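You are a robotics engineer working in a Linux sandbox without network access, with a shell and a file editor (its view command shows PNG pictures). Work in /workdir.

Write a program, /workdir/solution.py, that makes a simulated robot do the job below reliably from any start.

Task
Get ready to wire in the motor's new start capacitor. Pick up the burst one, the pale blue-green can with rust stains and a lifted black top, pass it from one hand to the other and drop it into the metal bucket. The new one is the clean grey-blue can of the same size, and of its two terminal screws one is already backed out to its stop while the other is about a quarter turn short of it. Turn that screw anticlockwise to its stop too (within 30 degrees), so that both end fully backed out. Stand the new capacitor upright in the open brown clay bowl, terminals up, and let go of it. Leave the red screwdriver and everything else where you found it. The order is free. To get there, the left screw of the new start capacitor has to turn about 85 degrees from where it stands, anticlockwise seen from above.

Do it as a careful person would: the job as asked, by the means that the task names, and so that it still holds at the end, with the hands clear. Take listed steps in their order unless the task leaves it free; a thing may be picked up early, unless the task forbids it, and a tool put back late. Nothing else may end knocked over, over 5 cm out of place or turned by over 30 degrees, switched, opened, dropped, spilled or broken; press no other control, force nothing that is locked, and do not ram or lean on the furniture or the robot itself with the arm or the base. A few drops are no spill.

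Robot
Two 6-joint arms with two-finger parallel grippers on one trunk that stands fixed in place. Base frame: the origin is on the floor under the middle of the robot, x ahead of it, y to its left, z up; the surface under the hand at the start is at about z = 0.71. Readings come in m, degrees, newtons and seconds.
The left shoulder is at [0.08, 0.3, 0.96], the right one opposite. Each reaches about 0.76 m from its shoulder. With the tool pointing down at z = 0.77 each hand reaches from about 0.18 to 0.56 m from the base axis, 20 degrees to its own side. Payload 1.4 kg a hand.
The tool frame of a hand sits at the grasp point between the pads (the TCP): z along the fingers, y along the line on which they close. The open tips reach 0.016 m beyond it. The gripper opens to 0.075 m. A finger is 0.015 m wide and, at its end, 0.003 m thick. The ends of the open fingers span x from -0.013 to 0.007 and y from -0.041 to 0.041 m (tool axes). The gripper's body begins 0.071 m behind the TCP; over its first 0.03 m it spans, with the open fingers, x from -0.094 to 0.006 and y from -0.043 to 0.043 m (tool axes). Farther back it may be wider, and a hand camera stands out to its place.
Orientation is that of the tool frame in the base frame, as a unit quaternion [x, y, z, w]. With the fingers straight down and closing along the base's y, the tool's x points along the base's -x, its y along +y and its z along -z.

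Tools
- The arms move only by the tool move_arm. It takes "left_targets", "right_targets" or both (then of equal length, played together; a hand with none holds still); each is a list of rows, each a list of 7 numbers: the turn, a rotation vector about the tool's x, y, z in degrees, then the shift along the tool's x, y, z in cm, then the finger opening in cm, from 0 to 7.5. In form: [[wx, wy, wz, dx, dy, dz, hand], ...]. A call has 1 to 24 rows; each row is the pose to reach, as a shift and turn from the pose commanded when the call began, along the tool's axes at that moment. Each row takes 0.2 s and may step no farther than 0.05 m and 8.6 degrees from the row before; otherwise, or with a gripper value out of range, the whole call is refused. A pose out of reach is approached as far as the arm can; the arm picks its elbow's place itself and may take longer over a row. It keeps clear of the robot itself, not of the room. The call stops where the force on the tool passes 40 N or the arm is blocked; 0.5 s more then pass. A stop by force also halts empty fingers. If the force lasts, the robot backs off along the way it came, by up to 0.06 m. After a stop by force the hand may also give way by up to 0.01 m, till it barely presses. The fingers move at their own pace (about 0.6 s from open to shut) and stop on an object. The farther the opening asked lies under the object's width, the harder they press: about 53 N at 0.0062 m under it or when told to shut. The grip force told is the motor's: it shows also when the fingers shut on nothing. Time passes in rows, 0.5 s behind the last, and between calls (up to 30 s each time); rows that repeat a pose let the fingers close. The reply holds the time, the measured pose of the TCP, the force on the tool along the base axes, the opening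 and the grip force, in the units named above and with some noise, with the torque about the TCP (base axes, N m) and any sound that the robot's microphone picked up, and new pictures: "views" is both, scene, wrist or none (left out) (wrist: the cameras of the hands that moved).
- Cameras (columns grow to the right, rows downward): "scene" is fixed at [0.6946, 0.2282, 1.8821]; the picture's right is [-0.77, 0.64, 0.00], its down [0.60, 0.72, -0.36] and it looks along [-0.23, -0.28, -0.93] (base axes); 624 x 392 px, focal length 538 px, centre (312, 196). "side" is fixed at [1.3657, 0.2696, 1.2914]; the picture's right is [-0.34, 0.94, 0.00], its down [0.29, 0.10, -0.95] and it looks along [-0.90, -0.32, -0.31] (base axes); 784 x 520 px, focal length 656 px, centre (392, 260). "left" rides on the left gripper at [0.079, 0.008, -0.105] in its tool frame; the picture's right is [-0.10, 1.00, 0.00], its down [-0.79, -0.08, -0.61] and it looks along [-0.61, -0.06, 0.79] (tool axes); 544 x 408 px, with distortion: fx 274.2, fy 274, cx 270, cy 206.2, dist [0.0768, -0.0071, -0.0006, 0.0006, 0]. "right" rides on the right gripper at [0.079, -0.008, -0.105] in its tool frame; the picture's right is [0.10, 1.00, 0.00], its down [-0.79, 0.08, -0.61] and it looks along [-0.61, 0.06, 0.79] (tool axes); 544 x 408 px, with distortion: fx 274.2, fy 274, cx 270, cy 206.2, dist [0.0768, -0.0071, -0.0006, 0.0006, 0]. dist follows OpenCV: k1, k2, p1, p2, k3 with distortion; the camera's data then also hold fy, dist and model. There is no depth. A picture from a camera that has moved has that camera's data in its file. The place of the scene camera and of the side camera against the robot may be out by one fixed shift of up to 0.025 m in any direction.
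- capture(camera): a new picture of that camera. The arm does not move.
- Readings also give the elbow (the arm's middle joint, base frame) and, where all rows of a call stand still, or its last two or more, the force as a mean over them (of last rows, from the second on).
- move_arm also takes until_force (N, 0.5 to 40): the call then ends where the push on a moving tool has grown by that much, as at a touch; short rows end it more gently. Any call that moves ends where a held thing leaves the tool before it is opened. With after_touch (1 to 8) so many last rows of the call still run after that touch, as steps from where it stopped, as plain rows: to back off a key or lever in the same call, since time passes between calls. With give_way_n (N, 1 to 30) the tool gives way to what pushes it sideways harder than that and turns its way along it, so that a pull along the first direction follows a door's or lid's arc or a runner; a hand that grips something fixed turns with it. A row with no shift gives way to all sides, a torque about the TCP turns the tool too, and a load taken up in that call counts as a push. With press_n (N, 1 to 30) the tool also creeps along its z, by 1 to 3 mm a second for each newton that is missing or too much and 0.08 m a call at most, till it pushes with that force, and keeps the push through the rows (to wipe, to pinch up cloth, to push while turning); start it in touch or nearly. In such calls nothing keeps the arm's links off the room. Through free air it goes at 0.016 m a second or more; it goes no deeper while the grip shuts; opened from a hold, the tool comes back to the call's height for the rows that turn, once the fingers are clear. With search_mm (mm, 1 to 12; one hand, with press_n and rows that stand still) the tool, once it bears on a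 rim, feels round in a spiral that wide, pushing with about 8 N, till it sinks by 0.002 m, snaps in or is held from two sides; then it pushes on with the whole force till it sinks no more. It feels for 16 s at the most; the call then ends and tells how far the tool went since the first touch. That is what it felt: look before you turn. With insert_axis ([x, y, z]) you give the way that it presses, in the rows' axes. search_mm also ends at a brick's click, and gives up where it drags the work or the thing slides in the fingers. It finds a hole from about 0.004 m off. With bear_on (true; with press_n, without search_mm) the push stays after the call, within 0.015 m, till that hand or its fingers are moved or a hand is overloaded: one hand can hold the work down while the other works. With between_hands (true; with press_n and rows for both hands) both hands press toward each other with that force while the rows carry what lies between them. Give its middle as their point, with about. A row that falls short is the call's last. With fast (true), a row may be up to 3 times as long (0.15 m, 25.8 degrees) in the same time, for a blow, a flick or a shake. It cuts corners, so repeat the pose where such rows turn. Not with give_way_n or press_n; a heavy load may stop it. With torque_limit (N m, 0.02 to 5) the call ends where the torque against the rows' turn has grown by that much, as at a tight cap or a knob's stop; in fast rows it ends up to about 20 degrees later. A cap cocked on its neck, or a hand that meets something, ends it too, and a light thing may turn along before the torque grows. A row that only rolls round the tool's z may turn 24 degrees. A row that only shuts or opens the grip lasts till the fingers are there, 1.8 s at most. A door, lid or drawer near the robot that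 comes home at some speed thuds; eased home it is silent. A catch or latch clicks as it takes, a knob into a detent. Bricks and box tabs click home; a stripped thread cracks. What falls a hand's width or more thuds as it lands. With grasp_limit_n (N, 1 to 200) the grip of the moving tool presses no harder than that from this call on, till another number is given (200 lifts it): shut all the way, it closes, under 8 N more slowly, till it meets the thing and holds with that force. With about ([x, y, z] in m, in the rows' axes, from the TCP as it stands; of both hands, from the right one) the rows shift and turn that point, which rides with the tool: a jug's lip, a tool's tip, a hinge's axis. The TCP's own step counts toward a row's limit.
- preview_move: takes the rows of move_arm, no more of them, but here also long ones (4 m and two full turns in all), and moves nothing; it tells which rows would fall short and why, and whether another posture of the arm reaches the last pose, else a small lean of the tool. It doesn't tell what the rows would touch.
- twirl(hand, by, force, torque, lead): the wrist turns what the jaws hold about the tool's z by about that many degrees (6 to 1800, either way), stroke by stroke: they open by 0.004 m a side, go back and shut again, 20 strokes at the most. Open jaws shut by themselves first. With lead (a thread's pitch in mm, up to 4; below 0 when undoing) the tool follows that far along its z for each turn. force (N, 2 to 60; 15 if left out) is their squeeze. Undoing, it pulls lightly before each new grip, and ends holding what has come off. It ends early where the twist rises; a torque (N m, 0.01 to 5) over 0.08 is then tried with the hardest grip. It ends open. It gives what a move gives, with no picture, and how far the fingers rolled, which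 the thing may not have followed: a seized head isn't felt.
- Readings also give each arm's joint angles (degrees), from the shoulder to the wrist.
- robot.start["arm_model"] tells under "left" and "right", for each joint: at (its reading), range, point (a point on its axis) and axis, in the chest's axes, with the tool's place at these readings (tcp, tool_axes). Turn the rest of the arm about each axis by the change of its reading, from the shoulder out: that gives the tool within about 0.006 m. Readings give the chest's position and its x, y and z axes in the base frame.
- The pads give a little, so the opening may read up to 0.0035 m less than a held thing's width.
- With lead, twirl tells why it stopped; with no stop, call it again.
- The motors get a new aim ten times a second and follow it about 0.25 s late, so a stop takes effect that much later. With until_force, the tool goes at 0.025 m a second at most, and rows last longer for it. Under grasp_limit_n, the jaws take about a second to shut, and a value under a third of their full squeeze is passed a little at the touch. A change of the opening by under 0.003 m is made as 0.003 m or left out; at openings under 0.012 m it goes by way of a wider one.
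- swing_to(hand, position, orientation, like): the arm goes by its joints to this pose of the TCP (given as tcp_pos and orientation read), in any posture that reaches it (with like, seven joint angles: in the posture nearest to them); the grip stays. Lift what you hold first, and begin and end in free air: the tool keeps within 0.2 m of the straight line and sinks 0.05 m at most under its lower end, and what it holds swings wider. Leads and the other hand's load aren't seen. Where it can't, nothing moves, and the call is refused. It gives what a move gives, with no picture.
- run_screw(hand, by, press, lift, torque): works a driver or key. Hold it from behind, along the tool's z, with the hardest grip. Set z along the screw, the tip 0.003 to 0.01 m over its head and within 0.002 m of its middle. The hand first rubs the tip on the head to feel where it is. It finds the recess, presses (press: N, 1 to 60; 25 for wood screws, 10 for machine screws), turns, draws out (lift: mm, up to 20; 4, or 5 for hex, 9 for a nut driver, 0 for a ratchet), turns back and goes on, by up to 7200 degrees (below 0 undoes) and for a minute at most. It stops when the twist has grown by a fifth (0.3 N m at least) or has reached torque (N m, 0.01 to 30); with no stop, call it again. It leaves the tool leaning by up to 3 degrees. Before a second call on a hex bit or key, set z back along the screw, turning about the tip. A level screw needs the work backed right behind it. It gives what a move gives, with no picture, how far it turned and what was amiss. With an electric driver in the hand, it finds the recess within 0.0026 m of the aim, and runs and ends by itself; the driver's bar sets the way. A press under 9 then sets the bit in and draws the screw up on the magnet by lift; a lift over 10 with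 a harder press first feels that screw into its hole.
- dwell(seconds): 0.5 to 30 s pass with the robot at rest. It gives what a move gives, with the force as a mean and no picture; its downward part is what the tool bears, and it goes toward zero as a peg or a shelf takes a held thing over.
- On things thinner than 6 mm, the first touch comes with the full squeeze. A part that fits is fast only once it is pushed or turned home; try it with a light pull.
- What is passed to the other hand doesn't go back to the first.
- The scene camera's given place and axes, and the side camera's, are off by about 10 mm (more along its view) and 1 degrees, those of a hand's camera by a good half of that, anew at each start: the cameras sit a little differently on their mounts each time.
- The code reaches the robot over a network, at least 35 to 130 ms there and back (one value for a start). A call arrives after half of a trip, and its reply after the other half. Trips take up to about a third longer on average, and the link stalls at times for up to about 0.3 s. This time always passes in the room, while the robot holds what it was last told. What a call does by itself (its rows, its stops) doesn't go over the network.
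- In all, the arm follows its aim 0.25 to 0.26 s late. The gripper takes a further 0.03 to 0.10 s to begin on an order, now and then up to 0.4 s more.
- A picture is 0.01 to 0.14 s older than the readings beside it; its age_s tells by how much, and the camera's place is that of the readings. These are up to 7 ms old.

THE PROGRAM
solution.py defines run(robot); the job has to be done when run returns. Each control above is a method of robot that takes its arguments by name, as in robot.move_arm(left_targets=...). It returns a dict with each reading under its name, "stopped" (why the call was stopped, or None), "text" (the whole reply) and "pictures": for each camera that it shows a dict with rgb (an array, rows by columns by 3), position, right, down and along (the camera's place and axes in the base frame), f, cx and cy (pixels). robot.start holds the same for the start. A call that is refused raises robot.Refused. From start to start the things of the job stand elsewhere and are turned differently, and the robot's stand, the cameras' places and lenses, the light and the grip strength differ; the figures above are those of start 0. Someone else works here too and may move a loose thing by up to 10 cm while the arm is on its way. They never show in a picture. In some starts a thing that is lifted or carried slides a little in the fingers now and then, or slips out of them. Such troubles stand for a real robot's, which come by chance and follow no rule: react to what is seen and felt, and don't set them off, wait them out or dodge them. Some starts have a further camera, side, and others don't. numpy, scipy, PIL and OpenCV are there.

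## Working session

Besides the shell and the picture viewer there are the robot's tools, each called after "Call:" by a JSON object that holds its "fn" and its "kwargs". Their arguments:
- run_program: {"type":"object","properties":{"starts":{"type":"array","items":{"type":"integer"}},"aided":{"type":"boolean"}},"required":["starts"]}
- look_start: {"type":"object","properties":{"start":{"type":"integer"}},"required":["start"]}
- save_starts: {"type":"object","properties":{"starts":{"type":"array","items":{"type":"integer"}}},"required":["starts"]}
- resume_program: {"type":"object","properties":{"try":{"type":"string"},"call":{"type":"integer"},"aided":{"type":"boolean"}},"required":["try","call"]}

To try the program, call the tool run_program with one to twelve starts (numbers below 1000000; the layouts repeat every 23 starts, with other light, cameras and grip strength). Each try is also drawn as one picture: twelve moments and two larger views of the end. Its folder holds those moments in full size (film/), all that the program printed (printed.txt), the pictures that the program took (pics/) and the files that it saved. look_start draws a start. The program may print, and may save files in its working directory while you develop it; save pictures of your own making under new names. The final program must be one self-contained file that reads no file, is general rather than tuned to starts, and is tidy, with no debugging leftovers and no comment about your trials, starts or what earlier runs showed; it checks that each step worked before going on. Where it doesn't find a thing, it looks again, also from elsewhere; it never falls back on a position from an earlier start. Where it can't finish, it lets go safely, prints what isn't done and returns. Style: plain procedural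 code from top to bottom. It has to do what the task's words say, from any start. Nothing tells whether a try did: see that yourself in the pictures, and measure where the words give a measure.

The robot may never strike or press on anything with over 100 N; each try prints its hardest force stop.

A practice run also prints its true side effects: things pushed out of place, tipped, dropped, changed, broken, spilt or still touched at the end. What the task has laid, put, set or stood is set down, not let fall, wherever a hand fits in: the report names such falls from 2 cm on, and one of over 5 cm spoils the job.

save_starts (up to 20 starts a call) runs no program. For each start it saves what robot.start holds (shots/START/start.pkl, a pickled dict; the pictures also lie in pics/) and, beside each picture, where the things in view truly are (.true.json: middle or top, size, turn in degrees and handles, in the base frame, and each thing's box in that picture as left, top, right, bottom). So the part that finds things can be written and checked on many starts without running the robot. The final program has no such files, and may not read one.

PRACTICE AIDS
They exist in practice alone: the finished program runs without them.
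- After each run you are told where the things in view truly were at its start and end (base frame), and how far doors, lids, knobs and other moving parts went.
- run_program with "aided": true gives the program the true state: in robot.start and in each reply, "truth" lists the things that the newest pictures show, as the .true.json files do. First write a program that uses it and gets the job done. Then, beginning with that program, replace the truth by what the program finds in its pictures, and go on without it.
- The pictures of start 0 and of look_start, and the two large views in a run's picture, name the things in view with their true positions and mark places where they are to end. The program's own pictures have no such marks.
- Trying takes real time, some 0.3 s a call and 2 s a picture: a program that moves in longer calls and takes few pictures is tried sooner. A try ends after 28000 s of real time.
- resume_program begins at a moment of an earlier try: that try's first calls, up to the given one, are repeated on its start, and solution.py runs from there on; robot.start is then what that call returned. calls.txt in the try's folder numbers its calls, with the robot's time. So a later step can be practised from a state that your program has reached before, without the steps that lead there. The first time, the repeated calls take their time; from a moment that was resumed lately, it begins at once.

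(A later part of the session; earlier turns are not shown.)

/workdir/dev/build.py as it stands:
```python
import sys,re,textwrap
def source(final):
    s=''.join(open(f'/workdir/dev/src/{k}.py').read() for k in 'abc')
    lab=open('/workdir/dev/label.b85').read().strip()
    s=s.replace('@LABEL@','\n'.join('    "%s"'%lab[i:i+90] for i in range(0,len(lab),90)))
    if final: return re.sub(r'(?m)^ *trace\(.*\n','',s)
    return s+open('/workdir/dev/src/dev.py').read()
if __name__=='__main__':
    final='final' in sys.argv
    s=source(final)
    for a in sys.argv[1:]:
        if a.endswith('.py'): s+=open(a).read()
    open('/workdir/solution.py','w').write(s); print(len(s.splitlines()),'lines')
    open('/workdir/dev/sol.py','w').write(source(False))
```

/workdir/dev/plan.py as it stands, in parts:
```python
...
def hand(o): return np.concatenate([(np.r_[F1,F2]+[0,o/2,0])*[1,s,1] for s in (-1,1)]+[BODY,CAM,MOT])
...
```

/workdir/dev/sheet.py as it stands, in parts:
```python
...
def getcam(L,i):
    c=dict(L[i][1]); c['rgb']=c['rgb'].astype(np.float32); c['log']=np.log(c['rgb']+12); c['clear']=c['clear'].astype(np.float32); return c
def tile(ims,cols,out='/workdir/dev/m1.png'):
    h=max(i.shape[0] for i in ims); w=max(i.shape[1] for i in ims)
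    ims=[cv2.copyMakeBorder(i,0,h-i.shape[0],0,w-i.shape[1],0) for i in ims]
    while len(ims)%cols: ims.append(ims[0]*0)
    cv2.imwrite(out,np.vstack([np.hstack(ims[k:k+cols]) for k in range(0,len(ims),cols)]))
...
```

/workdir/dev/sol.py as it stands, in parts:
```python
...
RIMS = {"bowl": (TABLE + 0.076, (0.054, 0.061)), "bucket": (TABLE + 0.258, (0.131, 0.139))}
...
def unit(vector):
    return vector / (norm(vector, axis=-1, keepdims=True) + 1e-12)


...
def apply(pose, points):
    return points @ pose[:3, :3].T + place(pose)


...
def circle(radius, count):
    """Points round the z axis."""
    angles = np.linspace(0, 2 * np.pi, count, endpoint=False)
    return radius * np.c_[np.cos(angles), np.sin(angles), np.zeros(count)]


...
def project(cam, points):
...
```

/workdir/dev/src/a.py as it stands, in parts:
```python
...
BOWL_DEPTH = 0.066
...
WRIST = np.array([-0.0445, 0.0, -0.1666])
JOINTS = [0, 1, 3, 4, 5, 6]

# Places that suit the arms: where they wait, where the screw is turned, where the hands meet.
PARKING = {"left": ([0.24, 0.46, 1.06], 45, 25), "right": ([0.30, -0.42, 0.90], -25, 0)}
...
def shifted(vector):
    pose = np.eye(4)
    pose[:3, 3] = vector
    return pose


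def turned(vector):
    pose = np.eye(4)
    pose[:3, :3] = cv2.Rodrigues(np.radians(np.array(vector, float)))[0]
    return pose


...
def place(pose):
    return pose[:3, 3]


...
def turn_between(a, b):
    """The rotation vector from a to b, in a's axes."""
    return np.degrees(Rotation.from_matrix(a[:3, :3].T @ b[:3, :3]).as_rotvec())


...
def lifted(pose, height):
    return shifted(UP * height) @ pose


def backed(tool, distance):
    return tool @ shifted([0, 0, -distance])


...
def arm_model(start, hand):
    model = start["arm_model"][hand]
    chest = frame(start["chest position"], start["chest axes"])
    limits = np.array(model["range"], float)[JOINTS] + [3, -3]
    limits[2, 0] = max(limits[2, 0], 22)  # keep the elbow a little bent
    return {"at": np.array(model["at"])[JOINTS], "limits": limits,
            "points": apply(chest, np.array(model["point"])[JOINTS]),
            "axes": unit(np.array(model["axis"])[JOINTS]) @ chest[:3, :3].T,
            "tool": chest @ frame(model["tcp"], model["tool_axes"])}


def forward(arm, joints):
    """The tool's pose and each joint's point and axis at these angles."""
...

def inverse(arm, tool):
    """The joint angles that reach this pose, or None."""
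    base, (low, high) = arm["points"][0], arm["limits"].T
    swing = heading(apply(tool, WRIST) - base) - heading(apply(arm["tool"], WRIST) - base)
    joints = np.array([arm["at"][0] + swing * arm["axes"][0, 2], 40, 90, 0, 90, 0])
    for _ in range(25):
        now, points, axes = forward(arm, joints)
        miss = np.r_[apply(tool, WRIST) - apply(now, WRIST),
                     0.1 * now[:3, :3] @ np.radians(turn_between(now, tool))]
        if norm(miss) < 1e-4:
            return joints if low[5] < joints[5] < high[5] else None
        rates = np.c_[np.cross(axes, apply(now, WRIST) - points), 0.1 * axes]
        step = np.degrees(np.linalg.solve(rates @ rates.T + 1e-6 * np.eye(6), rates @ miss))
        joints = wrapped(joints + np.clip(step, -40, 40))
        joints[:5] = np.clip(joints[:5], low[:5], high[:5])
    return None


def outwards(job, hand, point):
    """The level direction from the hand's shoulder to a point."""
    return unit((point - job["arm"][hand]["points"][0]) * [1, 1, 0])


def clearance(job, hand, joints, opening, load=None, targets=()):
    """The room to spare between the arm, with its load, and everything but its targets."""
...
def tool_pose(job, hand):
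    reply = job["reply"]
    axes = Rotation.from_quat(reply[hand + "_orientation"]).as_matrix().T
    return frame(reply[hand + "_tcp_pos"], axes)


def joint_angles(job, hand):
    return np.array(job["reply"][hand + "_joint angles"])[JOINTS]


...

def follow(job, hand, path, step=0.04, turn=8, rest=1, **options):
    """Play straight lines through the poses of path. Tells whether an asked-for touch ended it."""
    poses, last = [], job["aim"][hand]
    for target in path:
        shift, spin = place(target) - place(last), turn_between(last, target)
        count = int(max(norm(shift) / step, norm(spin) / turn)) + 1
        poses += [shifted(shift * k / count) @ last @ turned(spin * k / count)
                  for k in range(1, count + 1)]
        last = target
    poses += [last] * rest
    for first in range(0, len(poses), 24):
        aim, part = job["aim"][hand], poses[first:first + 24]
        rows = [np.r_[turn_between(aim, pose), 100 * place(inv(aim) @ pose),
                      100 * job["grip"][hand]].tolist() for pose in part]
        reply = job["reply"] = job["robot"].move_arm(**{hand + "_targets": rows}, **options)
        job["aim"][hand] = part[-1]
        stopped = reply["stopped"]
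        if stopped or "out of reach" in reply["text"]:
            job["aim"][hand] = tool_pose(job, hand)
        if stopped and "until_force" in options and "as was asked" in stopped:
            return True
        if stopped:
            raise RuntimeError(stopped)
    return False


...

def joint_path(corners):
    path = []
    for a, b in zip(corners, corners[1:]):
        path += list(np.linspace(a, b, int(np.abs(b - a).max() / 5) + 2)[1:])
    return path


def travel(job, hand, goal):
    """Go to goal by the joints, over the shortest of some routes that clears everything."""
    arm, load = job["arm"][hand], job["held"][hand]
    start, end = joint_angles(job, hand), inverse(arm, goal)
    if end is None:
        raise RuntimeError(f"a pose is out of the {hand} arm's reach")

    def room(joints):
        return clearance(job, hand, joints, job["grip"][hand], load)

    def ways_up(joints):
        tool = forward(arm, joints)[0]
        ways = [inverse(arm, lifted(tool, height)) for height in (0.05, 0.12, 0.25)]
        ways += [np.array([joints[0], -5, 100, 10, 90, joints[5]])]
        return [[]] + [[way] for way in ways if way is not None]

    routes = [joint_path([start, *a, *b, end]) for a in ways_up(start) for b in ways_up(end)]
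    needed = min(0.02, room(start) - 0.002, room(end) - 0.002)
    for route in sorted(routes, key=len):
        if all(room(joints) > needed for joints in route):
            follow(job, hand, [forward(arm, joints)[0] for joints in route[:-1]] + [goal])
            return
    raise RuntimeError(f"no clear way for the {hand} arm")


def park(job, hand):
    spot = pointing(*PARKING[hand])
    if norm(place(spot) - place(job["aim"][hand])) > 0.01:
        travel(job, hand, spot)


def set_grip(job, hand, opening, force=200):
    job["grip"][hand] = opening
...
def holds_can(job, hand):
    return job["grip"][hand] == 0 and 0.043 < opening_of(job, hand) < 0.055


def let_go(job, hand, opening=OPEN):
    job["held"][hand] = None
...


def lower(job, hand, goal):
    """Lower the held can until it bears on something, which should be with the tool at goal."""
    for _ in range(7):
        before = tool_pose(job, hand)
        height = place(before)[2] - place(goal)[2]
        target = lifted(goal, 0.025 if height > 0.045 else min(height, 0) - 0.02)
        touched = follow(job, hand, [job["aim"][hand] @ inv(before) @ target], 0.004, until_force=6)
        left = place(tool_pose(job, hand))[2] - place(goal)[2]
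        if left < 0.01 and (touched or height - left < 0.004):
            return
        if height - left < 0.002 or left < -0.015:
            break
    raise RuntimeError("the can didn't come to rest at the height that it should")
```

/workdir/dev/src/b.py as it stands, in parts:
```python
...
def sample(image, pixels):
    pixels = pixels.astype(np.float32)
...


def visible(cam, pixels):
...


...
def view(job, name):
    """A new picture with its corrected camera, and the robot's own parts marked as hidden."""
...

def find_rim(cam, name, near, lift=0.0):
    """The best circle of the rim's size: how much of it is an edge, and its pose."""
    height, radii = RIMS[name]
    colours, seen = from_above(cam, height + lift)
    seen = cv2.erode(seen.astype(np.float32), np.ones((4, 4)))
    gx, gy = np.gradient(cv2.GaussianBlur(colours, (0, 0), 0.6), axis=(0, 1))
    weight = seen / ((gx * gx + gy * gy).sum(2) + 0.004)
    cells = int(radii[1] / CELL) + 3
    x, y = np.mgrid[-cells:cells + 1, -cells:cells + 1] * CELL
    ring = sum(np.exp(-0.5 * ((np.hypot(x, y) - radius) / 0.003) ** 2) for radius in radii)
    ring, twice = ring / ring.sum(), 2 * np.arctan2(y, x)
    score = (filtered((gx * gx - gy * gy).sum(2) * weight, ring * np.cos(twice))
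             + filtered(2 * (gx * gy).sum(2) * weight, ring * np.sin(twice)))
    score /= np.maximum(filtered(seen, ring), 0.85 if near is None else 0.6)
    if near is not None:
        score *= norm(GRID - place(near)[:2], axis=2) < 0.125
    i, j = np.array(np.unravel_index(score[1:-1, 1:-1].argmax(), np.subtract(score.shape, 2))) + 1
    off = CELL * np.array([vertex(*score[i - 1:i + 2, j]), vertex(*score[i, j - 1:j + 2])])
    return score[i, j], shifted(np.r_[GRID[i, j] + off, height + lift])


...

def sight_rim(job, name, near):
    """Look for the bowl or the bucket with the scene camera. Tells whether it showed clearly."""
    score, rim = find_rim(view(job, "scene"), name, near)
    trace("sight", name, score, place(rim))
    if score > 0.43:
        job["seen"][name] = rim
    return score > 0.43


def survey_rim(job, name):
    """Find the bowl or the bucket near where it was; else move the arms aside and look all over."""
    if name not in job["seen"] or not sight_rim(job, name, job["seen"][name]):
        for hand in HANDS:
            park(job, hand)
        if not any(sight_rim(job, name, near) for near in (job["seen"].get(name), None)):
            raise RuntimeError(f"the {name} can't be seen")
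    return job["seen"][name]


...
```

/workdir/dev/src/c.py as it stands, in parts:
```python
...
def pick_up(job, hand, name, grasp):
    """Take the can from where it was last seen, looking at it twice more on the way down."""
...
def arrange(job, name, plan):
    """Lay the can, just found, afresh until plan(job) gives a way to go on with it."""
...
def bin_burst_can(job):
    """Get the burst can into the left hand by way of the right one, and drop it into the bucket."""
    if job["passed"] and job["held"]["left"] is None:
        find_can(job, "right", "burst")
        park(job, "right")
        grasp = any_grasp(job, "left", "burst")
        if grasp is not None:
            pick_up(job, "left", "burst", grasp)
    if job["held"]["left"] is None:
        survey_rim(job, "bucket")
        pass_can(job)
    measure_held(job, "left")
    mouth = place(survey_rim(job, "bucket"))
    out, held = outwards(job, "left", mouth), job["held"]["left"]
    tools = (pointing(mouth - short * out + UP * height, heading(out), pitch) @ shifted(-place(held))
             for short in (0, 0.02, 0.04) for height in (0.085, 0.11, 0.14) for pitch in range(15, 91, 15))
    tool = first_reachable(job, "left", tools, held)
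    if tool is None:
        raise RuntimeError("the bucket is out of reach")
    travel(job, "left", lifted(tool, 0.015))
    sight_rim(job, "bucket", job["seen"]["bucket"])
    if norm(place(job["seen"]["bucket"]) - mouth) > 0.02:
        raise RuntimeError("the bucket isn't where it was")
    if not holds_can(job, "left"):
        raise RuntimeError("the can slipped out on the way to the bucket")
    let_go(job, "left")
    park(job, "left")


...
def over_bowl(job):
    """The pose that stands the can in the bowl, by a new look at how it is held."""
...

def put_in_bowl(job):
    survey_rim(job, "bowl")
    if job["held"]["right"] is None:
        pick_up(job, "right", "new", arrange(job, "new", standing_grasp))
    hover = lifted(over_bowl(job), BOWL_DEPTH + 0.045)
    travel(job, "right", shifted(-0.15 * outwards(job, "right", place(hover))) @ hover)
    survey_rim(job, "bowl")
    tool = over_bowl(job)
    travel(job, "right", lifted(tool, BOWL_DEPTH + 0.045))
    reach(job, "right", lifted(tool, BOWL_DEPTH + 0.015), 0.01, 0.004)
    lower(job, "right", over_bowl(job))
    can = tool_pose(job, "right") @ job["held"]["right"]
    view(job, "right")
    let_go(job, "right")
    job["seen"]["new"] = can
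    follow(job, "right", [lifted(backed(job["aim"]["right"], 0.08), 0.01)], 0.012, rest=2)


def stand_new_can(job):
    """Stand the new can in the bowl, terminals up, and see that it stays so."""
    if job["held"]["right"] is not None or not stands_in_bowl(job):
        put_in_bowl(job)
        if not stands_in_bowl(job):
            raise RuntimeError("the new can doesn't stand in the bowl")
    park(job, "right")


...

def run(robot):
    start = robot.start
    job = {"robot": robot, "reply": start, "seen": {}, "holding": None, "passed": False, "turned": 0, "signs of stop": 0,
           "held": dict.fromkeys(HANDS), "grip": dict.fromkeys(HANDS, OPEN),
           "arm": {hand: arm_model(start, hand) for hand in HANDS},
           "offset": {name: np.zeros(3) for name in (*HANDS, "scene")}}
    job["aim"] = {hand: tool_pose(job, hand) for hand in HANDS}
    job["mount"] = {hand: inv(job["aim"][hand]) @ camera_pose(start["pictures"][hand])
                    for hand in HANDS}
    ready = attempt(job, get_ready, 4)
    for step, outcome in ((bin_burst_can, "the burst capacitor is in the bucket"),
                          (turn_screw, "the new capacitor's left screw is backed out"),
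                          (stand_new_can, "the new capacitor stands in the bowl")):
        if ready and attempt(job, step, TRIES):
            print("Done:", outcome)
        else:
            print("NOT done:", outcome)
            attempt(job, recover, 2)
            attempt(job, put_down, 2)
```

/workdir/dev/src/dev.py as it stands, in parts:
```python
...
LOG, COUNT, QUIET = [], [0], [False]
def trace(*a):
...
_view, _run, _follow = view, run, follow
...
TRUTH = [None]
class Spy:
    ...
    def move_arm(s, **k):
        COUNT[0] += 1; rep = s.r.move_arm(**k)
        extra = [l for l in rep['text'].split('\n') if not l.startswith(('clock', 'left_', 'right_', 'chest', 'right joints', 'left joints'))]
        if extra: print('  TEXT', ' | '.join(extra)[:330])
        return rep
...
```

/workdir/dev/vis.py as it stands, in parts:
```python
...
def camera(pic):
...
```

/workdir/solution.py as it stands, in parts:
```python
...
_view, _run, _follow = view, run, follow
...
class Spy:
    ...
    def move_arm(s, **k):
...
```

View /workdir/runs/014_start4/film.png

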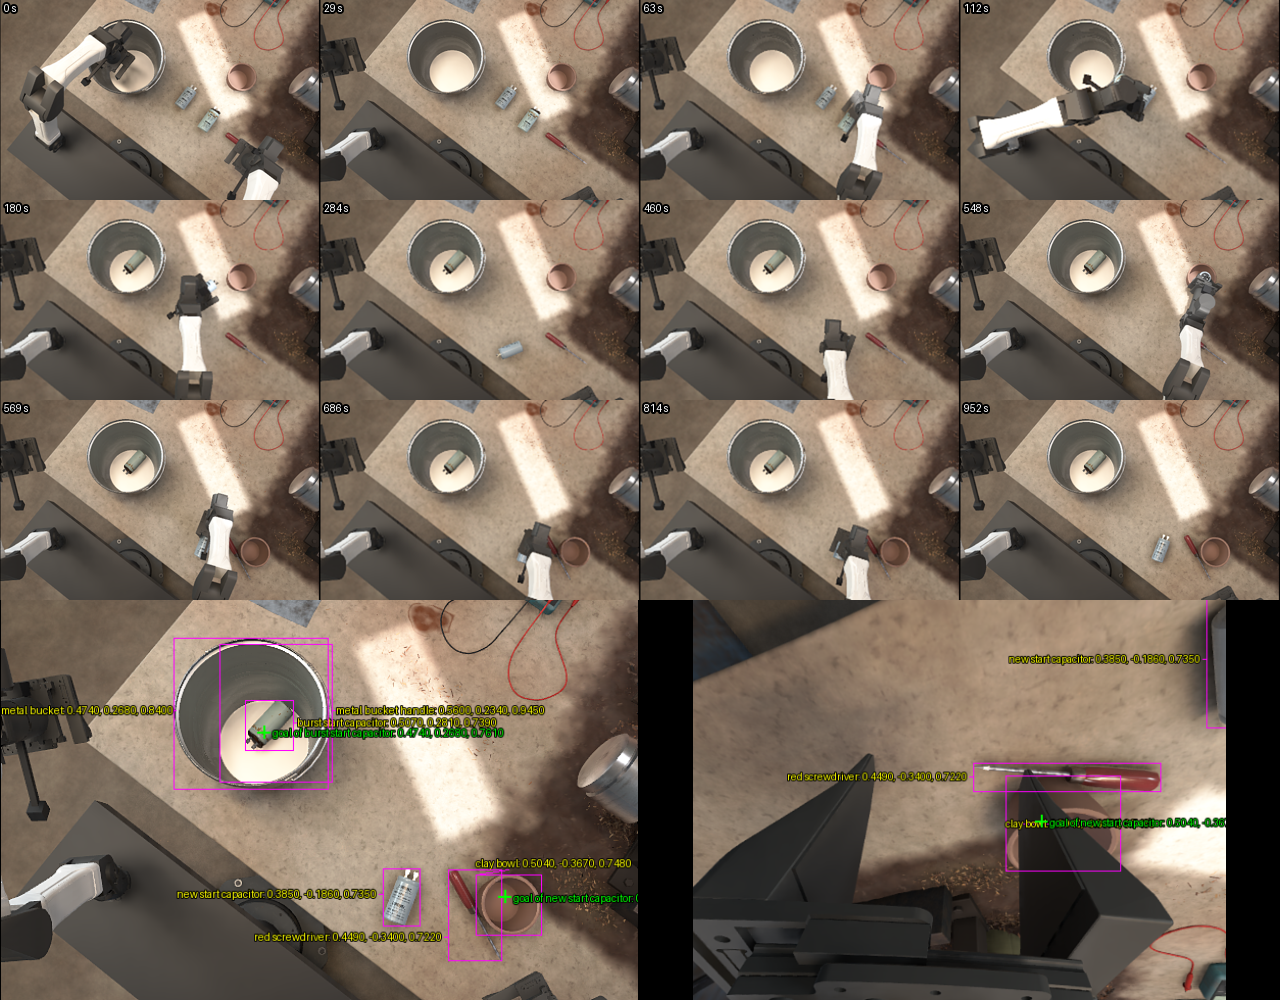

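```bash
cd /workdir; python3 - <<'E'
import re
p='dev/src/a.py'; s=open(p).read()
a=s.index('def follow('); b=s.index('def joint_path')
s=s[:a]+'''def follow(job, hand, path, step=0.04, rest=1, **options):
    """Play straight lines through the poses of path, in rows no longer than step."""
    poses, last = [], job["aim"][hand]
    for target in path:
        if inverse(job["arm"][hand], target, STRAIGHT_ELBOW) is None:
            raise RuntimeError(f"a pose is out of the {hand} arm's reach")
        shift, spin = place(target) - place(last), turn_between(last, target)
        count = int(max(norm(shift) / step, norm(spin) / 8)) + 1
        poses += [shifted(shift * k / count) @ last @ turned(spin * k / count)
                  for k in range(1, count + 1)]
        last = target
    poses += [last] * rest
    for first in range(0, len(poses), 24):
        aim, part = job["aim"][hand], poses[first:first + 24]
        rows = [np.r_[turn_between(aim, pose), 100 * place(inv(aim) @ pose),
                      100 * job["grip"][hand]].tolist() for pose in part]
        reply = job["reply"] = job["robot"].move_arm(**{hand + "_targets": rows}, **options)
        job["aim"][hand] = part[-1]
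        if reply["stopped"] or "out of reach" in reply["text"]:
            job["aim"][hand] = tool_pose(job, hand)
            raise RuntimeError(reply["stopped"] or f"the {hand} arm fell short")
        if job["held"][hand] is not None and not holds_can(job, hand):
            raise RuntimeError(f"the can slipped out of the {hand} hand")


def corrected(job, hand, goal):
    """The pose to ask for so that the soft joints bring the tool to goal, or as near as they can."""
    aim, now = job["aim"][hand], tool_pose(job, hand)
    pose = aim @ inv(now) @ goal
    for _ in range(12):
        if inverse(job["arm"][hand], pose, STRAIGHT_ELBOW) is not None:
            break
        pose = shifted(-0.002 * outwards(job, hand, place(pose))) @ pose
    return pose


def reach(job, hand, goal, step=0.02, tolerance=0.002):
    """Go straight to goal, then make up for the soft joints until the readings agree."""
    follow(job, hand, [goal], step)
    for _ in range(3):
        miss = norm(place(goal) - place(tool_pose(job, hand)))
        if not tolerance < miss < 0.035:
            break
        follow(job, hand, [corrected(job, hand, goal)], step, rest=2)
    if norm(place(goal) - place(tool_pose(job, hand))) > 0.012:
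        raise RuntimeError(f"the {hand} hand was held back on its way")


def rise(job, hand, height):
    """Lift the hand straight up, as far as the arm allows."""
    for part in (1, 0.8, 0.6, 0.4, 0.2):
        goal = lifted(job["aim"][hand], height * part)
        if inverse(job["arm"][hand], goal, STRAIGHT_ELBOW) is not None:
            follow(job, hand, [goal], 0.02)
            return


'''+s[b:]
s=s.replace('''    limits[2, 0] = max(limits[2, 0], 22)  # keep the elbow a little bent
''','')
s=s.replace('''def inverse(arm, tool):
    """The joint angles that reach this pose, or None."""''','''def inverse(arm, tool, elbow=BENT_ELBOW):
    """The joint angles that reach this pose with the elbow bent by at least so much, or None."""''')
s=s.replace("return joints if low[5] < joints[5] < high[5] else None","return joints if low[5] < joints[5] < high[5] and joints[2] > elbow else None")
s=s.replace("JOINTS = [0, 1, 3, 4, 5, 6]\n","JOINTS = [0, 1, 3, 4, 5, 6]\nBENT_ELBOW, STRAIGHT_ELBOW = 28, 18  # the least bend for planned poses, and for corrections to them\n")
a=s.index('def travel('); b=s.index('def park')
s=s[:a]+'''def travel(job, hand, goal):
    """Go to goal by the joints, over the shortest of some routes that clears everything."""
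    arm, load = job["arm"][hand], job["held"][hand]

    def room(joints):
        return clearance(job, hand, joints, job["grip"][hand], load)

    def ways_up(joints):
        tool = forward(arm, joints)[0]
        ways = [inverse(arm, lifted(tool, height)) for height in (0.05, 0.12, 0.25)]
        ways += [np.array([joints[0], -5, 100, 10, 90, joints[5]])]
        return [[]] + [[way] for way in ways if way is not None]

    for _ in range(4):
        if room(joint_angles(job, hand)) > 0:
            break
        rise(job, hand, 0.04)
    start, end = inverse(arm, job["aim"][hand], 0), inverse(arm, goal)
    if start is None:
        start = joint_angles(job, hand)
    if end is None:
        raise RuntimeError(f"a pose is out of the {hand} arm's reach")
    routes = [joint_path([start, *a, *b, end]) for a in ways_up(start) for b in ways_up(end)]
    needed = min(0.025, room(start) - 0.002, room(end) - 0.002)
    for route in sorted(routes, key=len):
        if all(room(joints) > needed for joints in route):
            follow(job, hand, [forward(arm, joints)[0] for joints in route[:-1]] + [goal])
            return
    raise RuntimeError(f"no clear way for the {hand} arm")


'''+s[b:]
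a=s.index('def lower(')
s=s[:a]+'''def lower(job, hand, goal):
    """Lower the held can until the tool stops sinking, which should be at goal."""
    def height():
        return place(tool_pose(job, hand))[2] - place(goal)[2]

    stalled = 0.0
    while height() > -0.02 and stalled < (0.01 if height() < 0.012 else 0.035):
        before = height()
        drop = np.clip(before - 0.008, 0.006, 0.02)
        above = job["aim"][hand] if stalled else corrected(job, hand, lifted(goal, before))
        follow(job, hand, [lifted(above, -drop)], 0.005, rest=2)
        stalled = stalled + drop if before - height() < 0.0015 else 0.0
    rested = stalled and height() < 0.012
    rise(job, hand, stalled)
    if not rested:
        raise RuntimeError("the can didn't come to rest at the height that it should")
'''
open(p,'w').write(s)

p='dev/build.py'; s=open(p).read()
s=s.replace("    open('/workdir/solution.py','w')","""    if 'resume' in sys.argv:
        import pickle,base64,glob
        k=sys.argv.index('resume'); run,vid,code=sys.argv[k+1:k+4]
        d=sorted(glob.glob(f'/workdir/runs/{run}*'))[0]
        st=pickle.load(open(d+'/log.pkl','rb'))[int(vid)][2]
        print('call', re.search(rf'view {vid} \\w+ \\(call (\\d+)',open(d+'/printed.txt').read()).group(1), d)
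        s+=f"\\ndef _run(robot):\\n    job=pickle.loads(base64.b64decode({base64.b64encode(pickle.dumps(st))!r})); job['robot']=robot\\n"+textwrap.indent(code,'    ')+'\\n'
    open('/workdir/solution.py','w')""")
open(p,'w').write(s)
E
grep -n '"limits"\|limits' dev/src/a.py; python3 - <<'E'
import pickle
s=pickle.load(open('/workdir/shots/4/start.pkl','rb'))
print(s['arm_model']['right']['range'])
E
sed -n 130,150p runs/014_start1/calls.txt | cut -c1-150
```

```text
161:    limits = np.array(model["range"], float)[JOINTS] + [3, -3]
162:    return {"at": np.array(model["at"])[JOINTS], "limits": limits,
182:    base, (low, high) = arm["points"][0], arm["limits"].T
[[-148.0, 173.0], [-88.0, 118.0], [0.0, 0.0], [2.0, 175.0], [-88.0, 88.0], [2.0, 178.0], [-118.0, 118.0]]
130 197.6 s capture
131 199.7 s move_arm
132 200.9 s move_arm
133 202.9 s move_arm
134 204.5 s move_arm
135 204.5 s capture
136 204.8 s capture
137 210.5 s move_arm
138 210.6 s capture
139 210.7 s capture
140 214.2 s move_arm
141 215.8 s move_arm
142 217.1 s move_arm
143 218.3 s move_arm
144 218.4 s capture
145 219.6 s move_arm
146 220.7 s move_arm
147 221.8 s move_arm
148 222.8 s move_arm
149 223.8 s move_arm
150 223.8 s capture
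```

```bash
cd /workdir; python3 - <<'E'
p='dev/src/c.py'; s=open(p).read()
a=s.index('def put_in_bowl'); b=s.index('def stand_new_can')
s=s[:a]+'''def put_in_bowl(job):
    survey_rim(job, "bowl")
    if job["held"]["right"] is None:
        pick_up(job, "right", "new", arrange(job, "new", standing_grasp))
        survey_rim(job, "bowl")
    travel(job, "right", lifted(over_bowl(job), BOWL_DEPTH + 0.05))
    tool = over_bowl(job)
    follow(job, "right", [corrected(job, "right", lifted(tool, BOWL_DEPTH + 0.02))], 0.01, rest=2)
    if not still_there(job, "bowl"):
        raise RuntimeError("the bowl isn't where it was")
    lower(job, "right", over_bowl(job))
    can = tool_pose(job, "right") @ job["held"]["right"]
    let_go(job, "right")
    job["seen"]["new"] = can
    follow(job, "right", [lifted(backed(job["aim"]["right"], 0.08), 0.01)], 0.012, rest=2)


'''+s[b:]
open(p,'w').write(s)
p='dev/src/b.py'; s=open(p).read()
s=s.replace('''def find_rim(cam, name, near, lift=0.0):''','''def find_rim(cam, name, near, lift=0.0, within=0.125):''').replace("axis=2) < 0.125\n    i, j","axis=2) < within\n    i, j")
s=s.replace('''def survey_rim(job, name):''','''def still_there(job, name):
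    """Whether what the hand leaves in sight of the bowl or the bucket is where it was."""
    score, rim = find_rim(view(job, "scene"), name, job["seen"][name], within=0.05)
    trace("still", name, score, place(rim) - place(job["seen"][name]))
    return score > 0.2 and norm(place(rim) - place(job["seen"][name])) < 0.008


def survey_rim(job, name):''')
open(p,'w').write(s)
p='dev/src/dev.py'; s=open(p).read()
s=s.replace("def run(robot):","""SPY=[False]
_follow2 = follow
def follow(job, hand, path, *a, **k):
    import sys
    who = sys._getframe(1).f_code.co_name + '<' + sys._getframe(2).f_code.co_name
    try: return _follow(job, hand, path, *a, **k)
    finally:
        r = job['reply']; t = tool_pose(job, hand)
        if not QUIET[0]: print(f"  {COUNT[0]} t{r['clock']} {hand[0]} {who} p", place(t).round(3), 'err', (1000 * (place(t) - place(job['aim'][hand]))).round(0), turn_between(job['aim'][hand], t).round(1), 'F', r[hand + '_wrist_force'], 'o', r[hand + '_opening'], 'q', joint_angles(job, hand).round(0))
        if SPY[0]:
            view(job, 'scene')
            th = TRUTH[0]['things'] if isinstance(TRUTH[0], dict) else TRUTH[0]
            if job['held'][hand] is not None:
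                c = t @ job['held'][hand]; print('      est', place(c), c[:3, 0])
            for x in th or []:
                if x['name'] in ('new start capacitor', 'clay bowl'): print('      TRUE', x['name'], x['centre'], x['yaw'], x['tilt'], x['foot_top_z'])
def run(robot):""")
s=s.replace("""        if extra: print(""","""        extra = [l for l in extra if not l.startswith('stops so far')]
        if extra: print(""")
open(p,'w').write(s)
E
python3 dev/build.py resume 014_start1 46 "SPY[0]=True; stand_new_can(job)"
```

```text
call 135 /workdir/runs/014_start1
1443 lines
```

Call:
{"fn": "resume_program", "kwargs": {"try": "014_start1", "call": 135, "aided": true}}

```text
start 1: the program ran to its end; ended at 213 s after 8 calls; force stops 0; side effects: cap new is still touched; picture: runs/015_start1/film.png
truly, at the start (base frame, m): burst start capacitor middle [0.511, -0.19, 0.735], turned -90.0 degrees; metal bucket middle [0.654, 0.366, 0.841], turned 28.0 degrees; left screw of the new start capacitor middle [0.583, -0.04, 0.737], turned to 1110.0 degrees (shut 0.0, open 1200.0); new start capacitor middle [0.529, -0.05, 0.735], turned -90.0 degrees; clay bowl middle [0.775, -0.154, 0.748], turned -62.0 degrees; red screwdriver middle [0.502, -0.397, 0.723], turned -90.0 degrees; metal bucket handle middle [0.697, 0.284, 0.946], turned to 93.0 degrees (shut 93.0, open -93.0); right screw of the new start capacitor middle [0.583, -0.059, 0.737], turned to 1200.0 degrees (shut 0.0, open 1200.0)
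truly, at the end (base frame, m): burst start capacitor middle [0.688, 0.409, 0.739], turned -106.0 degrees; metal bucket middle [0.662, 0.366, 0.841], turned 28.0 degrees; left screw of the new start capacitor middle [0.767, -0.144, 0.904], turned to 1199.9 degrees (shut 0.0, open 1200.0); new start capacitor middle [0.769, -0.152, 0.85], turned -78.0 degrees; clay bowl middle [0.775, -0.154, 0.748], turned -62.0 degrees; right screw of the new start capacitor middle [0.771, -0.163, 0.904], turned to 1200.0 degrees (shut 0.0, open 1200.0); red test lead middle [1.032, -0.173, 0.715]; black test lead middle [1.032, -0.007, 0.715]; red screwdriver middle [0.502, -0.397, 0.723], turned -90.0 degrees; blue reset button middle [0.891, -0.396, 1.137], slid to -0.0 (shut 0.0, open 0.006); green start button middle [0.891, -0.396, 1.18], slid to -0.0 (shut 0.0, open 0.006); metal bucket handle middle [0.705, 0.285, 0.946], turned to 93.0 degrees (shut 93.0, open -93.0)
truly, parts that move: left screw of the new start capacitor turns from 0 (shut) to 1200 (open) degrees: 1110 at the start, 1108.8 to 1200 on the way, 1199.9 at the end; metal bucket handle turns from 93 (shut) to -93 (open) degrees: 93 at the start, 93 to 93 on the way, 93 at the end; right screw of the new start capacitor turns from 0 (shut) to 1200 (open) degrees: 1200 at the start, 1200 to 1200 on the way, 1200 at the end; blue reset button slides from 0 (shut) to 6 (open) mm: -0 at the start, -0 to -0 on the way, -0 at the end; green start button slides from 0 (shut) to 6 (open) mm: -0 at the start, -0 to -0 on the way, -0 at the end
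  view 0 scene (call 1)
    sight bowl 0.6574 [ 0.7751 -0.1514  0.786 ]
  view 1 right (call 2)
    label 0.899 62 0.0614
    held right 0.9859 [ 0.0288 -0.0002  0.0093] [-0.9798  0.0121 -0.1994] [ 0.0287 -0.      0.0092] [-0.9791  0.     -0.2035]
  3 t210.5 r travel<put_in_bowl p [ 0.764 -0.154  0.904] err [ -7.  -2. -11.] [-0.2  3.  -0.1] F [0.7, 0.6, 0.3] o 0.0494 q [ 12.  63.  57. -16.  90.   1.]
  view 2 scene (call 4)
      est [ 0.7662 -0.1538  0.8743] [0.0504 0.0107 0.9987]
      TRUE new start capacitor [0.764, -0.153, 0.88] -78.0 4 [0.82, 0.941]
      TRUE clay bowl [0.775, -0.154, 0.748] -62.0 0 [0.71, 0.786]
  view 3 right (call 5)
    label 0.9171 65 0.067
    held right 0.9429 [ 0.0287 -0.0002  0.0093] [-0.9789  0.0117 -0.2039] [ 0.0288 -0.0002  0.0093] [-0.9798  0.0121 -0.1994]
  6 t212.4 r put_in_bowl<stand_new_can p [ 0.769 -0.153  0.874] err [-11.  -3. -22.] [-0.4  4.4  0.3] F [-9.0, -1.7, -0.5] o 0.0494 q [ 12.  68.  57. -21.  90.   1.]
  view 4 scene (call 7)
      est [ 0.7717 -0.1524  0.8444] [ 0.0259 -0.001   0.9997]
      TRUE new start capacitor [0.769, -0.152, 0.85] -78.0 3 [0.79, 0.91]
      TRUE clay bowl [0.775, -0.154, 0.748] -62.0 0 [0.71, 0.786]
  view 5 scene (call 8)
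    still bowl 0.235 [-0.0136  0.0064  0.    ]
Traceback (most recent call last):
  File "solution.py", line 1437, in run
    try: _run(Spy(robot))
         ~~~~^^^^^^^^^^^^
  File "solution.py", line 1443, in _run
    SPY[0]=True; stand_new_can(job)
                 ~~~~~~~~~~~~~^^^^^
  File "solution.py", line 1296, in stand_new_can
    put_in_bowl(job)
    ~~~~~~~~~~~^^^^^
  File "solution.py", line 1285, in put_in_bowl
    raise RuntimeError("the bowl isn't where it was")
RuntimeError: the bowl isn't where it was
```

```bash
cd /workdir; cat > dev/zoom.py <<'E'
import sys; sys.path.insert(0,'/workdir/dev')
from sheet import *
from sol import *
def crop(L,i,pt,half=60,z=5):
    cam=getcam(L,i); u,v=project(cam,np.array(pt)).round().astype(int)
    im=cv2.copyMakeBorder(cam['rgb'][:,:,::-1].astype(np.uint8),half,half,half,half,0)[v:v+2*half,u:u+2*half]
    m=cv2.copyMakeBorder(cam['clear'].astype(np.uint8),half,half,half,half,0)[v:v+2*half,u:u+2*half]
    im=cv2.resize(im,None,fx=z,fy=z,interpolation=cv2.INTER_CUBIC); m=cv2.resize(m,None,fx=z,fy=z,interpolation=cv2.INTER_NEAREST)
    cv2.drawContours(im,cv2.findContours(m,cv2.RETR_LIST,cv2.CHAIN_APPROX_NONE)[0],-1,(0,0,255),1)
    return im
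if __name__=='__main__':
    ims=[]
    for a in sys.argv[1:]:
        r,i=a.split(':'); L=load(r); i=int(i); ims.append(crop(L,i,place(L[i][2]['seen']['bowl']),50,4))
    tile(ims,min(4,len(ims)))
E
python3 dev/zoom.py 015:0 015:2 015:5 014_start1:51 014_start4:83 014_start4:80
```

```text
(no output)
```

View /workdir/dev/m1.png

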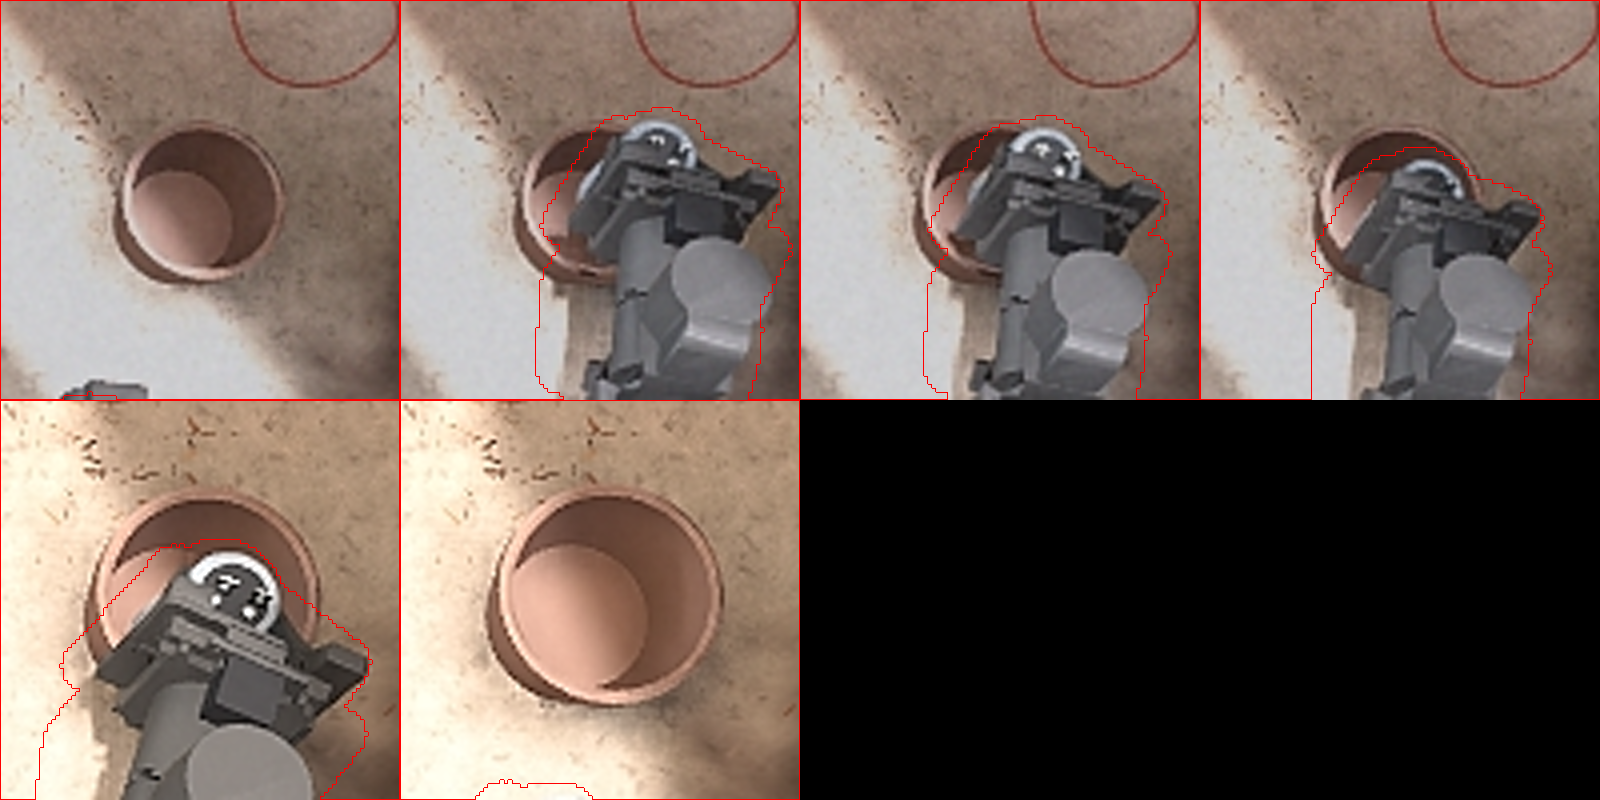

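```bash
cd /workdir; python3 - <<'E'
p='dev/src/b.py'; s=open(p).read()
s=s.replace('''def find_rim(cam, name, near, lift=0.0, within=0.125):''','''def find_rim(cam, name, near, lift=0.0):''').replace("axis=2) < within\n    i, j","axis=2) < 0.125\n    i, j")
a=s.index('def sight_rim'); b=s.index('def survey_rim')
s=s[:a]+'''def rim_edges(cam, name, rim):
    """How the colours change outwards across a rim, and where that is in sight."""
    inner, outer = RIMS[name][1]
    rings = np.array([circle(radius, 120) for radius in np.arange(inner - 0.01, outer + 0.006, 0.002)])
    pixels = project(cam, apply(rim, rings))
    colours, seen = sample(cam["log"], pixels), visible(cam, pixels)
    return np.clip(colours[2:] - colours[:-2], -0.4, 0.4), seen[2:] & seen[:-2]


def sight_rim(job, name, near):
    """Look for the bowl or the bucket with the scene camera. Tells whether it showed clearly."""
    cam = view(job, "scene")
    score, rim = find_rim(cam, name, near)
    trace("sight", name, score, place(rim))
    if score > 0.43:
        job["seen"][name], job["edges"][name] = rim, rim_edges(cam, name, rim)
    return score > 0.43


def still_there(job, name):
    """Whether as much of the bowl or the bucket as the arm leaves in sight looks as it did."""
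    before, seen_before = job["edges"][name]
    now, seen = rim_edges(view(job, "scene"), name, job["seen"][name])
    seen &= seen_before
    trace("still", name, seen.mean(), unit(before[seen].ravel()) @ unit(now[seen].ravel()))
    return seen.mean() < 0.05 or unit(before[seen].ravel()) @ unit(now[seen].ravel()) > 0.7


'''+s[b:]
open(p,'w').write(s)
p='dev/src/c.py'; s=open(p).read()
s=s.replace('''    sight_rim(job, "bucket", job["seen"]["bucket"])
    if norm(place(job["seen"]["bucket"]) - mouth) > 0.02:
''','''    if not still_there(job, "bucket"):
''')
s=s.replace('"seen": {}, "holding"','"seen": {}, "edges": {}, "holding"')
open(p,'w').write(s)
p='dev/build.py'; s=open(p).read()
s=s.replace("job['robot']=robot","job['robot']=robot; job.setdefault('edges',{})")
open(p,'w').write(s)
E
python3 dev/build.py; cat > /tmp/t1.py <<'E'
import sys; sys.path.insert(0,'/workdir/dev')
from sheet import *
from sol import *
for run,name,ref,ids in (('015','bowl',0,(2,4,5)),('014_start1','bowl',48,(43,51,52,53)),('014_start4','bowl',80,(75,83,84,85)),('014_start4','bucket',21,(22,)),('014_start1','bucket',20,(21,22))):
    L=load(run); print(run,[ (i,L[i][0]) for i in (ref,)+ids]); 
    if L[ref][0]!='scene': continue
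    c0=getcam(L,ref); rim=find_rim(c0,name,L[ref][2]['seen'][name])[1]; b,sb=rim_edges(c0,name,rim)
    for i in ids:
        if L[i][0]!='scene': continue
        c=getcam(L,i); out=[]
        for d in ([0,0],[.003,0],[0,.003],[.006,0],[0,.006],[-.006,0],[0,-.006],[.01,0],[0,.01],[.02,0],[0,-.02],[0.05,0.05]):
            c2=dict(c,pose=shifted(d+[0])@c['pose'])
            n,s=rim_edges(c2,name,rim); s&=sb; out.append(unit(b[s].ravel())@unit(n[s].ravel()))
        n,s=rim_edges(c,name,rim)
        print(i,s.mean().round(2),np.round(out,2))
E
python3 /tmp/t1.py
```

```text
015 [(0, 'scene'), (2, 'scene'), (4, 'scene'), (5, 'scene')]  File "/workdir/dev/build.py", line 19
    s+=f"\ndef _run(robot):\n    job=pickle.loads(base64.b64decode({base64.b64encode(pickle.dumps(st))!r})); job['robot']=robot; job.setdefault('edges',{})\n"+textwrap.indent(code,'    ')+'\n'
                                                                                                                                                         ^
SyntaxError: f-string: valid expression required before '}'
Traceback (most recent call last):
  File "/tmp/t1.py", line 7, in <module>
    c0=getcam(L,ref); rim=find_rim(c0,name,L[ref][2]['seen'][name])[1]; b,sb=rim_edges(c0,name,rim)
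                                                                             ^^^^^^^^^
NameError: name 'rim_edges' is not defined. Did you mean: 'find_edges'?
```

```bash
cd /workdir; sed -i "s/job.setdefault('edges',{})/job.setdefault('edges',dict())/" dev/build.py; python3 dev/build.py; python3 /tmp/t1.py
```

```text
1450 lines
015 [(0, 'scene'), (2, 'scene'), (4, 'scene'), (5, 'scene')]
2 0.33 [ 0.98  0.78  0.38  0.48 -0.22  0.49 -0.09  0.17 -0.09 -0.24 -0.02  0.  ]
4 0.25 [ 0.98  0.82  0.27  0.57 -0.43  0.59 -0.18  0.23 -0.15 -0.25  0.    0.  ]
5 0.25 [ 0.98  0.82  0.28  0.57 -0.42  0.6  -0.19  0.23 -0.15 -0.25  0.01  0.  ]
014_start1 [(48, 'scene'), (43, 'scene'), (51, 'scene'), (52, 'scene'), (53, 'scene')]
43 1.0 [ 0.99  0.59  0.58  0.14  0.11  0.17  0.09 -0.06  0.05 -0.05  0.02  0.03]
51 0.4 [ 0.85  0.84  0.39  0.58 -0.02  0.28 -0.    0.36  0.1  -0.17  0.04  0.  ]
52 1.0 [-0.05  0.    0.02 -0.01  0.02  0.04 -0.06  0.03 -0.01 -0.02  0.1   0.01]
53 1.0 [-0.03  0.04  0.02  0.01  0.02  0.04 -0.03  0.02 -0.   -0.03  0.12  0.02]
014_start4 [(80, 'scene'), (75, 'scene'), (83, 'scene'), (84, 'scene'), (85, 'scene')]
75 1.0 [ 1.    0.45  0.41  0.03 -0.04  0.03 -0.   -0.03  0.    0.08  0.02 -0.  ]
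83 0.49 [ 0.66  0.9   0.13  0.45 -0.09  0.15 -0.16  0.16  0.08 -0.02 -0.01  0.  ]
84 1.0 [-0.03 -0.06 -0.05 -0.04  0.01 -0.03  0.07 -0.02 -0.09  0.02 -0.03 -0.07]
85 1.0 [-0.03 -0.06 -0.05 -0.04  0.02 -0.03  0.07 -0.02 -0.1   0.02 -0.03 -0.07]
014_start4 [(21, 'scene'), (22, 'scene')]
22 0.55 [ 0.98  0.29  0.37  0.05  0.03 -0.03  0.11  0.11  0.06  0.04  0.03 -0.02]
014_start1 [(20, 'left'), (21, 'scene'), (22, 'scene')]
```

```bash
cd /workdir; python3 dev/build.py resume 014_start1 46 "SPY[0]=True; stand_new_can(job)"
```

```text
call 135 /workdir/runs/014_start1
1454 lines
```

Call:
{"fn": "resume_program", "kwargs": {"try": "014_start1", "call": 135, "aided": true}}

```text
start 1: the program ran to its end; ended at 240 s after 35 calls; force stops 0; side effects: none; picture: runs/016_start1/film.png
truly, at the start (base frame, m): burst start capacitor middle [0.511, -0.19, 0.735], turned -90.0 degrees; metal bucket middle [0.654, 0.366, 0.841], turned 28.0 degrees; left screw of the new start capacitor middle [0.583, -0.04, 0.737], turned to 1110.0 degrees (shut 0.0, open 1200.0); new start capacitor middle [0.529, -0.05, 0.735], turned -90.0 degrees; clay bowl middle [0.775, -0.154, 0.748], turned -62.0 degrees; red screwdriver middle [0.502, -0.397, 0.723], turned -90.0 degrees; metal bucket handle middle [0.697, 0.284, 0.946], turned to 93.0 degrees (shut 93.0, open -93.0); right screw of the new start capacitor middle [0.583, -0.059, 0.737], turned to 1200.0 degrees (shut 0.0, open 1200.0)
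truly, at the end (base frame, m): burst start capacitor middle [0.688, 0.409, 0.739], turned -106.0 degrees; metal bucket middle [0.662, 0.366, 0.841], turned 28.0 degrees; new start capacitor middle [0.778, -0.151, 0.776], turned -78.0 degrees; clay bowl middle [0.775, -0.154, 0.748], turned -62.0 degrees; red screwdriver middle [0.502, -0.397, 0.723], turned -90.0 degrees
truly, parts that move: left screw of the new start capacitor turns from 0 (shut) to 1200 (open) degrees: 1110 at the start, 1110 to 1199.9 on the way, 1199.9 at the end; metal bucket handle turns from 93 (shut) to -93 (open) degrees: 93 at the start, 93 to 93 on the way, 93 at the end; right screw of the new start capacitor turns from 0 (shut) to 1200 (open) degrees: 1200 at the start, 1200 to 1200 on the way, 1200 at the end; blue reset button slides from 0 (shut) to 6 (open) mm: -0 at the start, -0 to -0 on the way, -0 at the end; green start button slides from 0 (shut) to 6 (open) mm: -0 at the start, -0 to -0 on the way, -0 at the end; meter dial turns from 0 (shut) to 135 (open) degrees: 0 at the start, 0 to 0 on the way, 0 at the end
TRUE clay bowl [0.775, -0.154, 0.748] -62.0 0 [0.71, 0.786]
  22 t225.2 r lower<put_in_bowl p [ 0.776 -0.152  0.8  ] err [-4. -3. -1.] [0.1 1.4 0.1] F [-9.6, -0.9, 3.5] o 0.0494 q [ 12.  80.  52. -32.  90.   0.]
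  view 13 scene (call 23)
      est [ 0.7797 -0.1506  0.7696] [-0.0283 -0.0038  0.9996]
      TRUE new start capacitor [0.778, -0.152, 0.776] -78.0 1 [0.717, 0.836]
      TRUE clay bowl [0.775, -0.154, 0.748] -62.0 0 [0.71, 0.786]
  24 t226.3 r rise<lower p [ 0.776 -0.152  0.801] err [ -4.  -3. -12.] [0.1 1.4 0.1] F [9.4, 2.2, -4.2] o 0.0494 q [ 12.  80.  52. -32.  90.   0.]
  view 14 scene (call 25)
      est [ 0.7798 -0.1508  0.7707] [-0.0283 -0.0038  0.9996]
      TRUE new start capacitor [0.777, -0.152, 0.776] -78.0 1 [0.717, 0.836]
      TRUE clay bowl [0.775, -0.154, 0.748] -62.0 0 [0.71, 0.786]
  26 t228.3 r set_grip<let_go p [ 0.776 -0.151  0.801] err [ -4.  -3. -12.] [-0.   1.3  0.1] F [5.5, 0.4, -2.7] o 0.075 q [ 12.  80.  52. -32.  90.   1.]
  view 15 scene (call 27)
      TRUE new start capacitor [0.778, -0.151, 0.776] -78.0 0 [0.717, 0.834]
      TRUE clay bowl [0.775, -0.154, 0.748] -62.0 0 [0.71, 0.786]
  28 t230.8 r put_in_bowl<stand_new_can p [ 0.701 -0.167  0.828] err [-1. -2. -7.] [-0.   0.6  0.2] F [5.4, 0.6, -2.7] o 0.075 q [ 12.  60.  90. -50.  90.   1.]
  view 16 scene (call 29)
      TRUE new start capacitor [0.778, -0.151, 0.776] -78.0 0 [0.717, 0.834]
      TRUE clay bowl [0.775, -0.154, 0.748] -62.0 0 [0.71, 0.786]
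  30 t235.3 r travel<find_can p [ 0.696 -0.168  0.864] err [-1.  0.  9.] [-0.4 -1.2  0.3] F [-15.3, -3.9, 0.0] o 0.075 q [12. 63. 45. 26. 90.  0.]
  view 17 scene (call 31)
      TRUE new start capacitor [0.778, -0.151, 0.776] -78.0 0 [0.717, 0.834]
      TRUE clay bowl [0.775, -0.154, 0.748] -62.0 0 [0.71, 0.786]
  view 18 right (call 32)
    outline new [ 0.7798 -0.1508  0.7707] [ 0.7774 -0.1497  0.7746] 0.7463
    label 0.8209 28 0.0388
    identify new 0.2886 -0.0181 True
    found new [ 0.7803 -0.149   0.7675] [-0.0161  0.0028  0.9999] [-0.9746 -0.2234 -0.0151]
  view 19 scene (call 33)
    sight bowl 0.5605 [ 0.7754 -0.153   0.786 ]
    stands [ 0.0049  0.004  -0.0185] [-0.0161  0.0028  0.9999]
  34 t239.9 r travel<park p [ 0.301 -0.423  0.897] err [ 1. -3. -3.] [-0.6  0.  -0.3] F [1.8, -0.3, 0.3] o 0.075 q [-27.  12. 110.  58.  89.  -2.]
  view 20 scene (call 35)
      TRUE new start capacitor [0.778, -0.151, 0.776] -78.0 0 [0.717, 0.834]
      TRUE clay bowl [0.775, -0.154, 0.748] -62.0 0 [0.71, 0.786]
```

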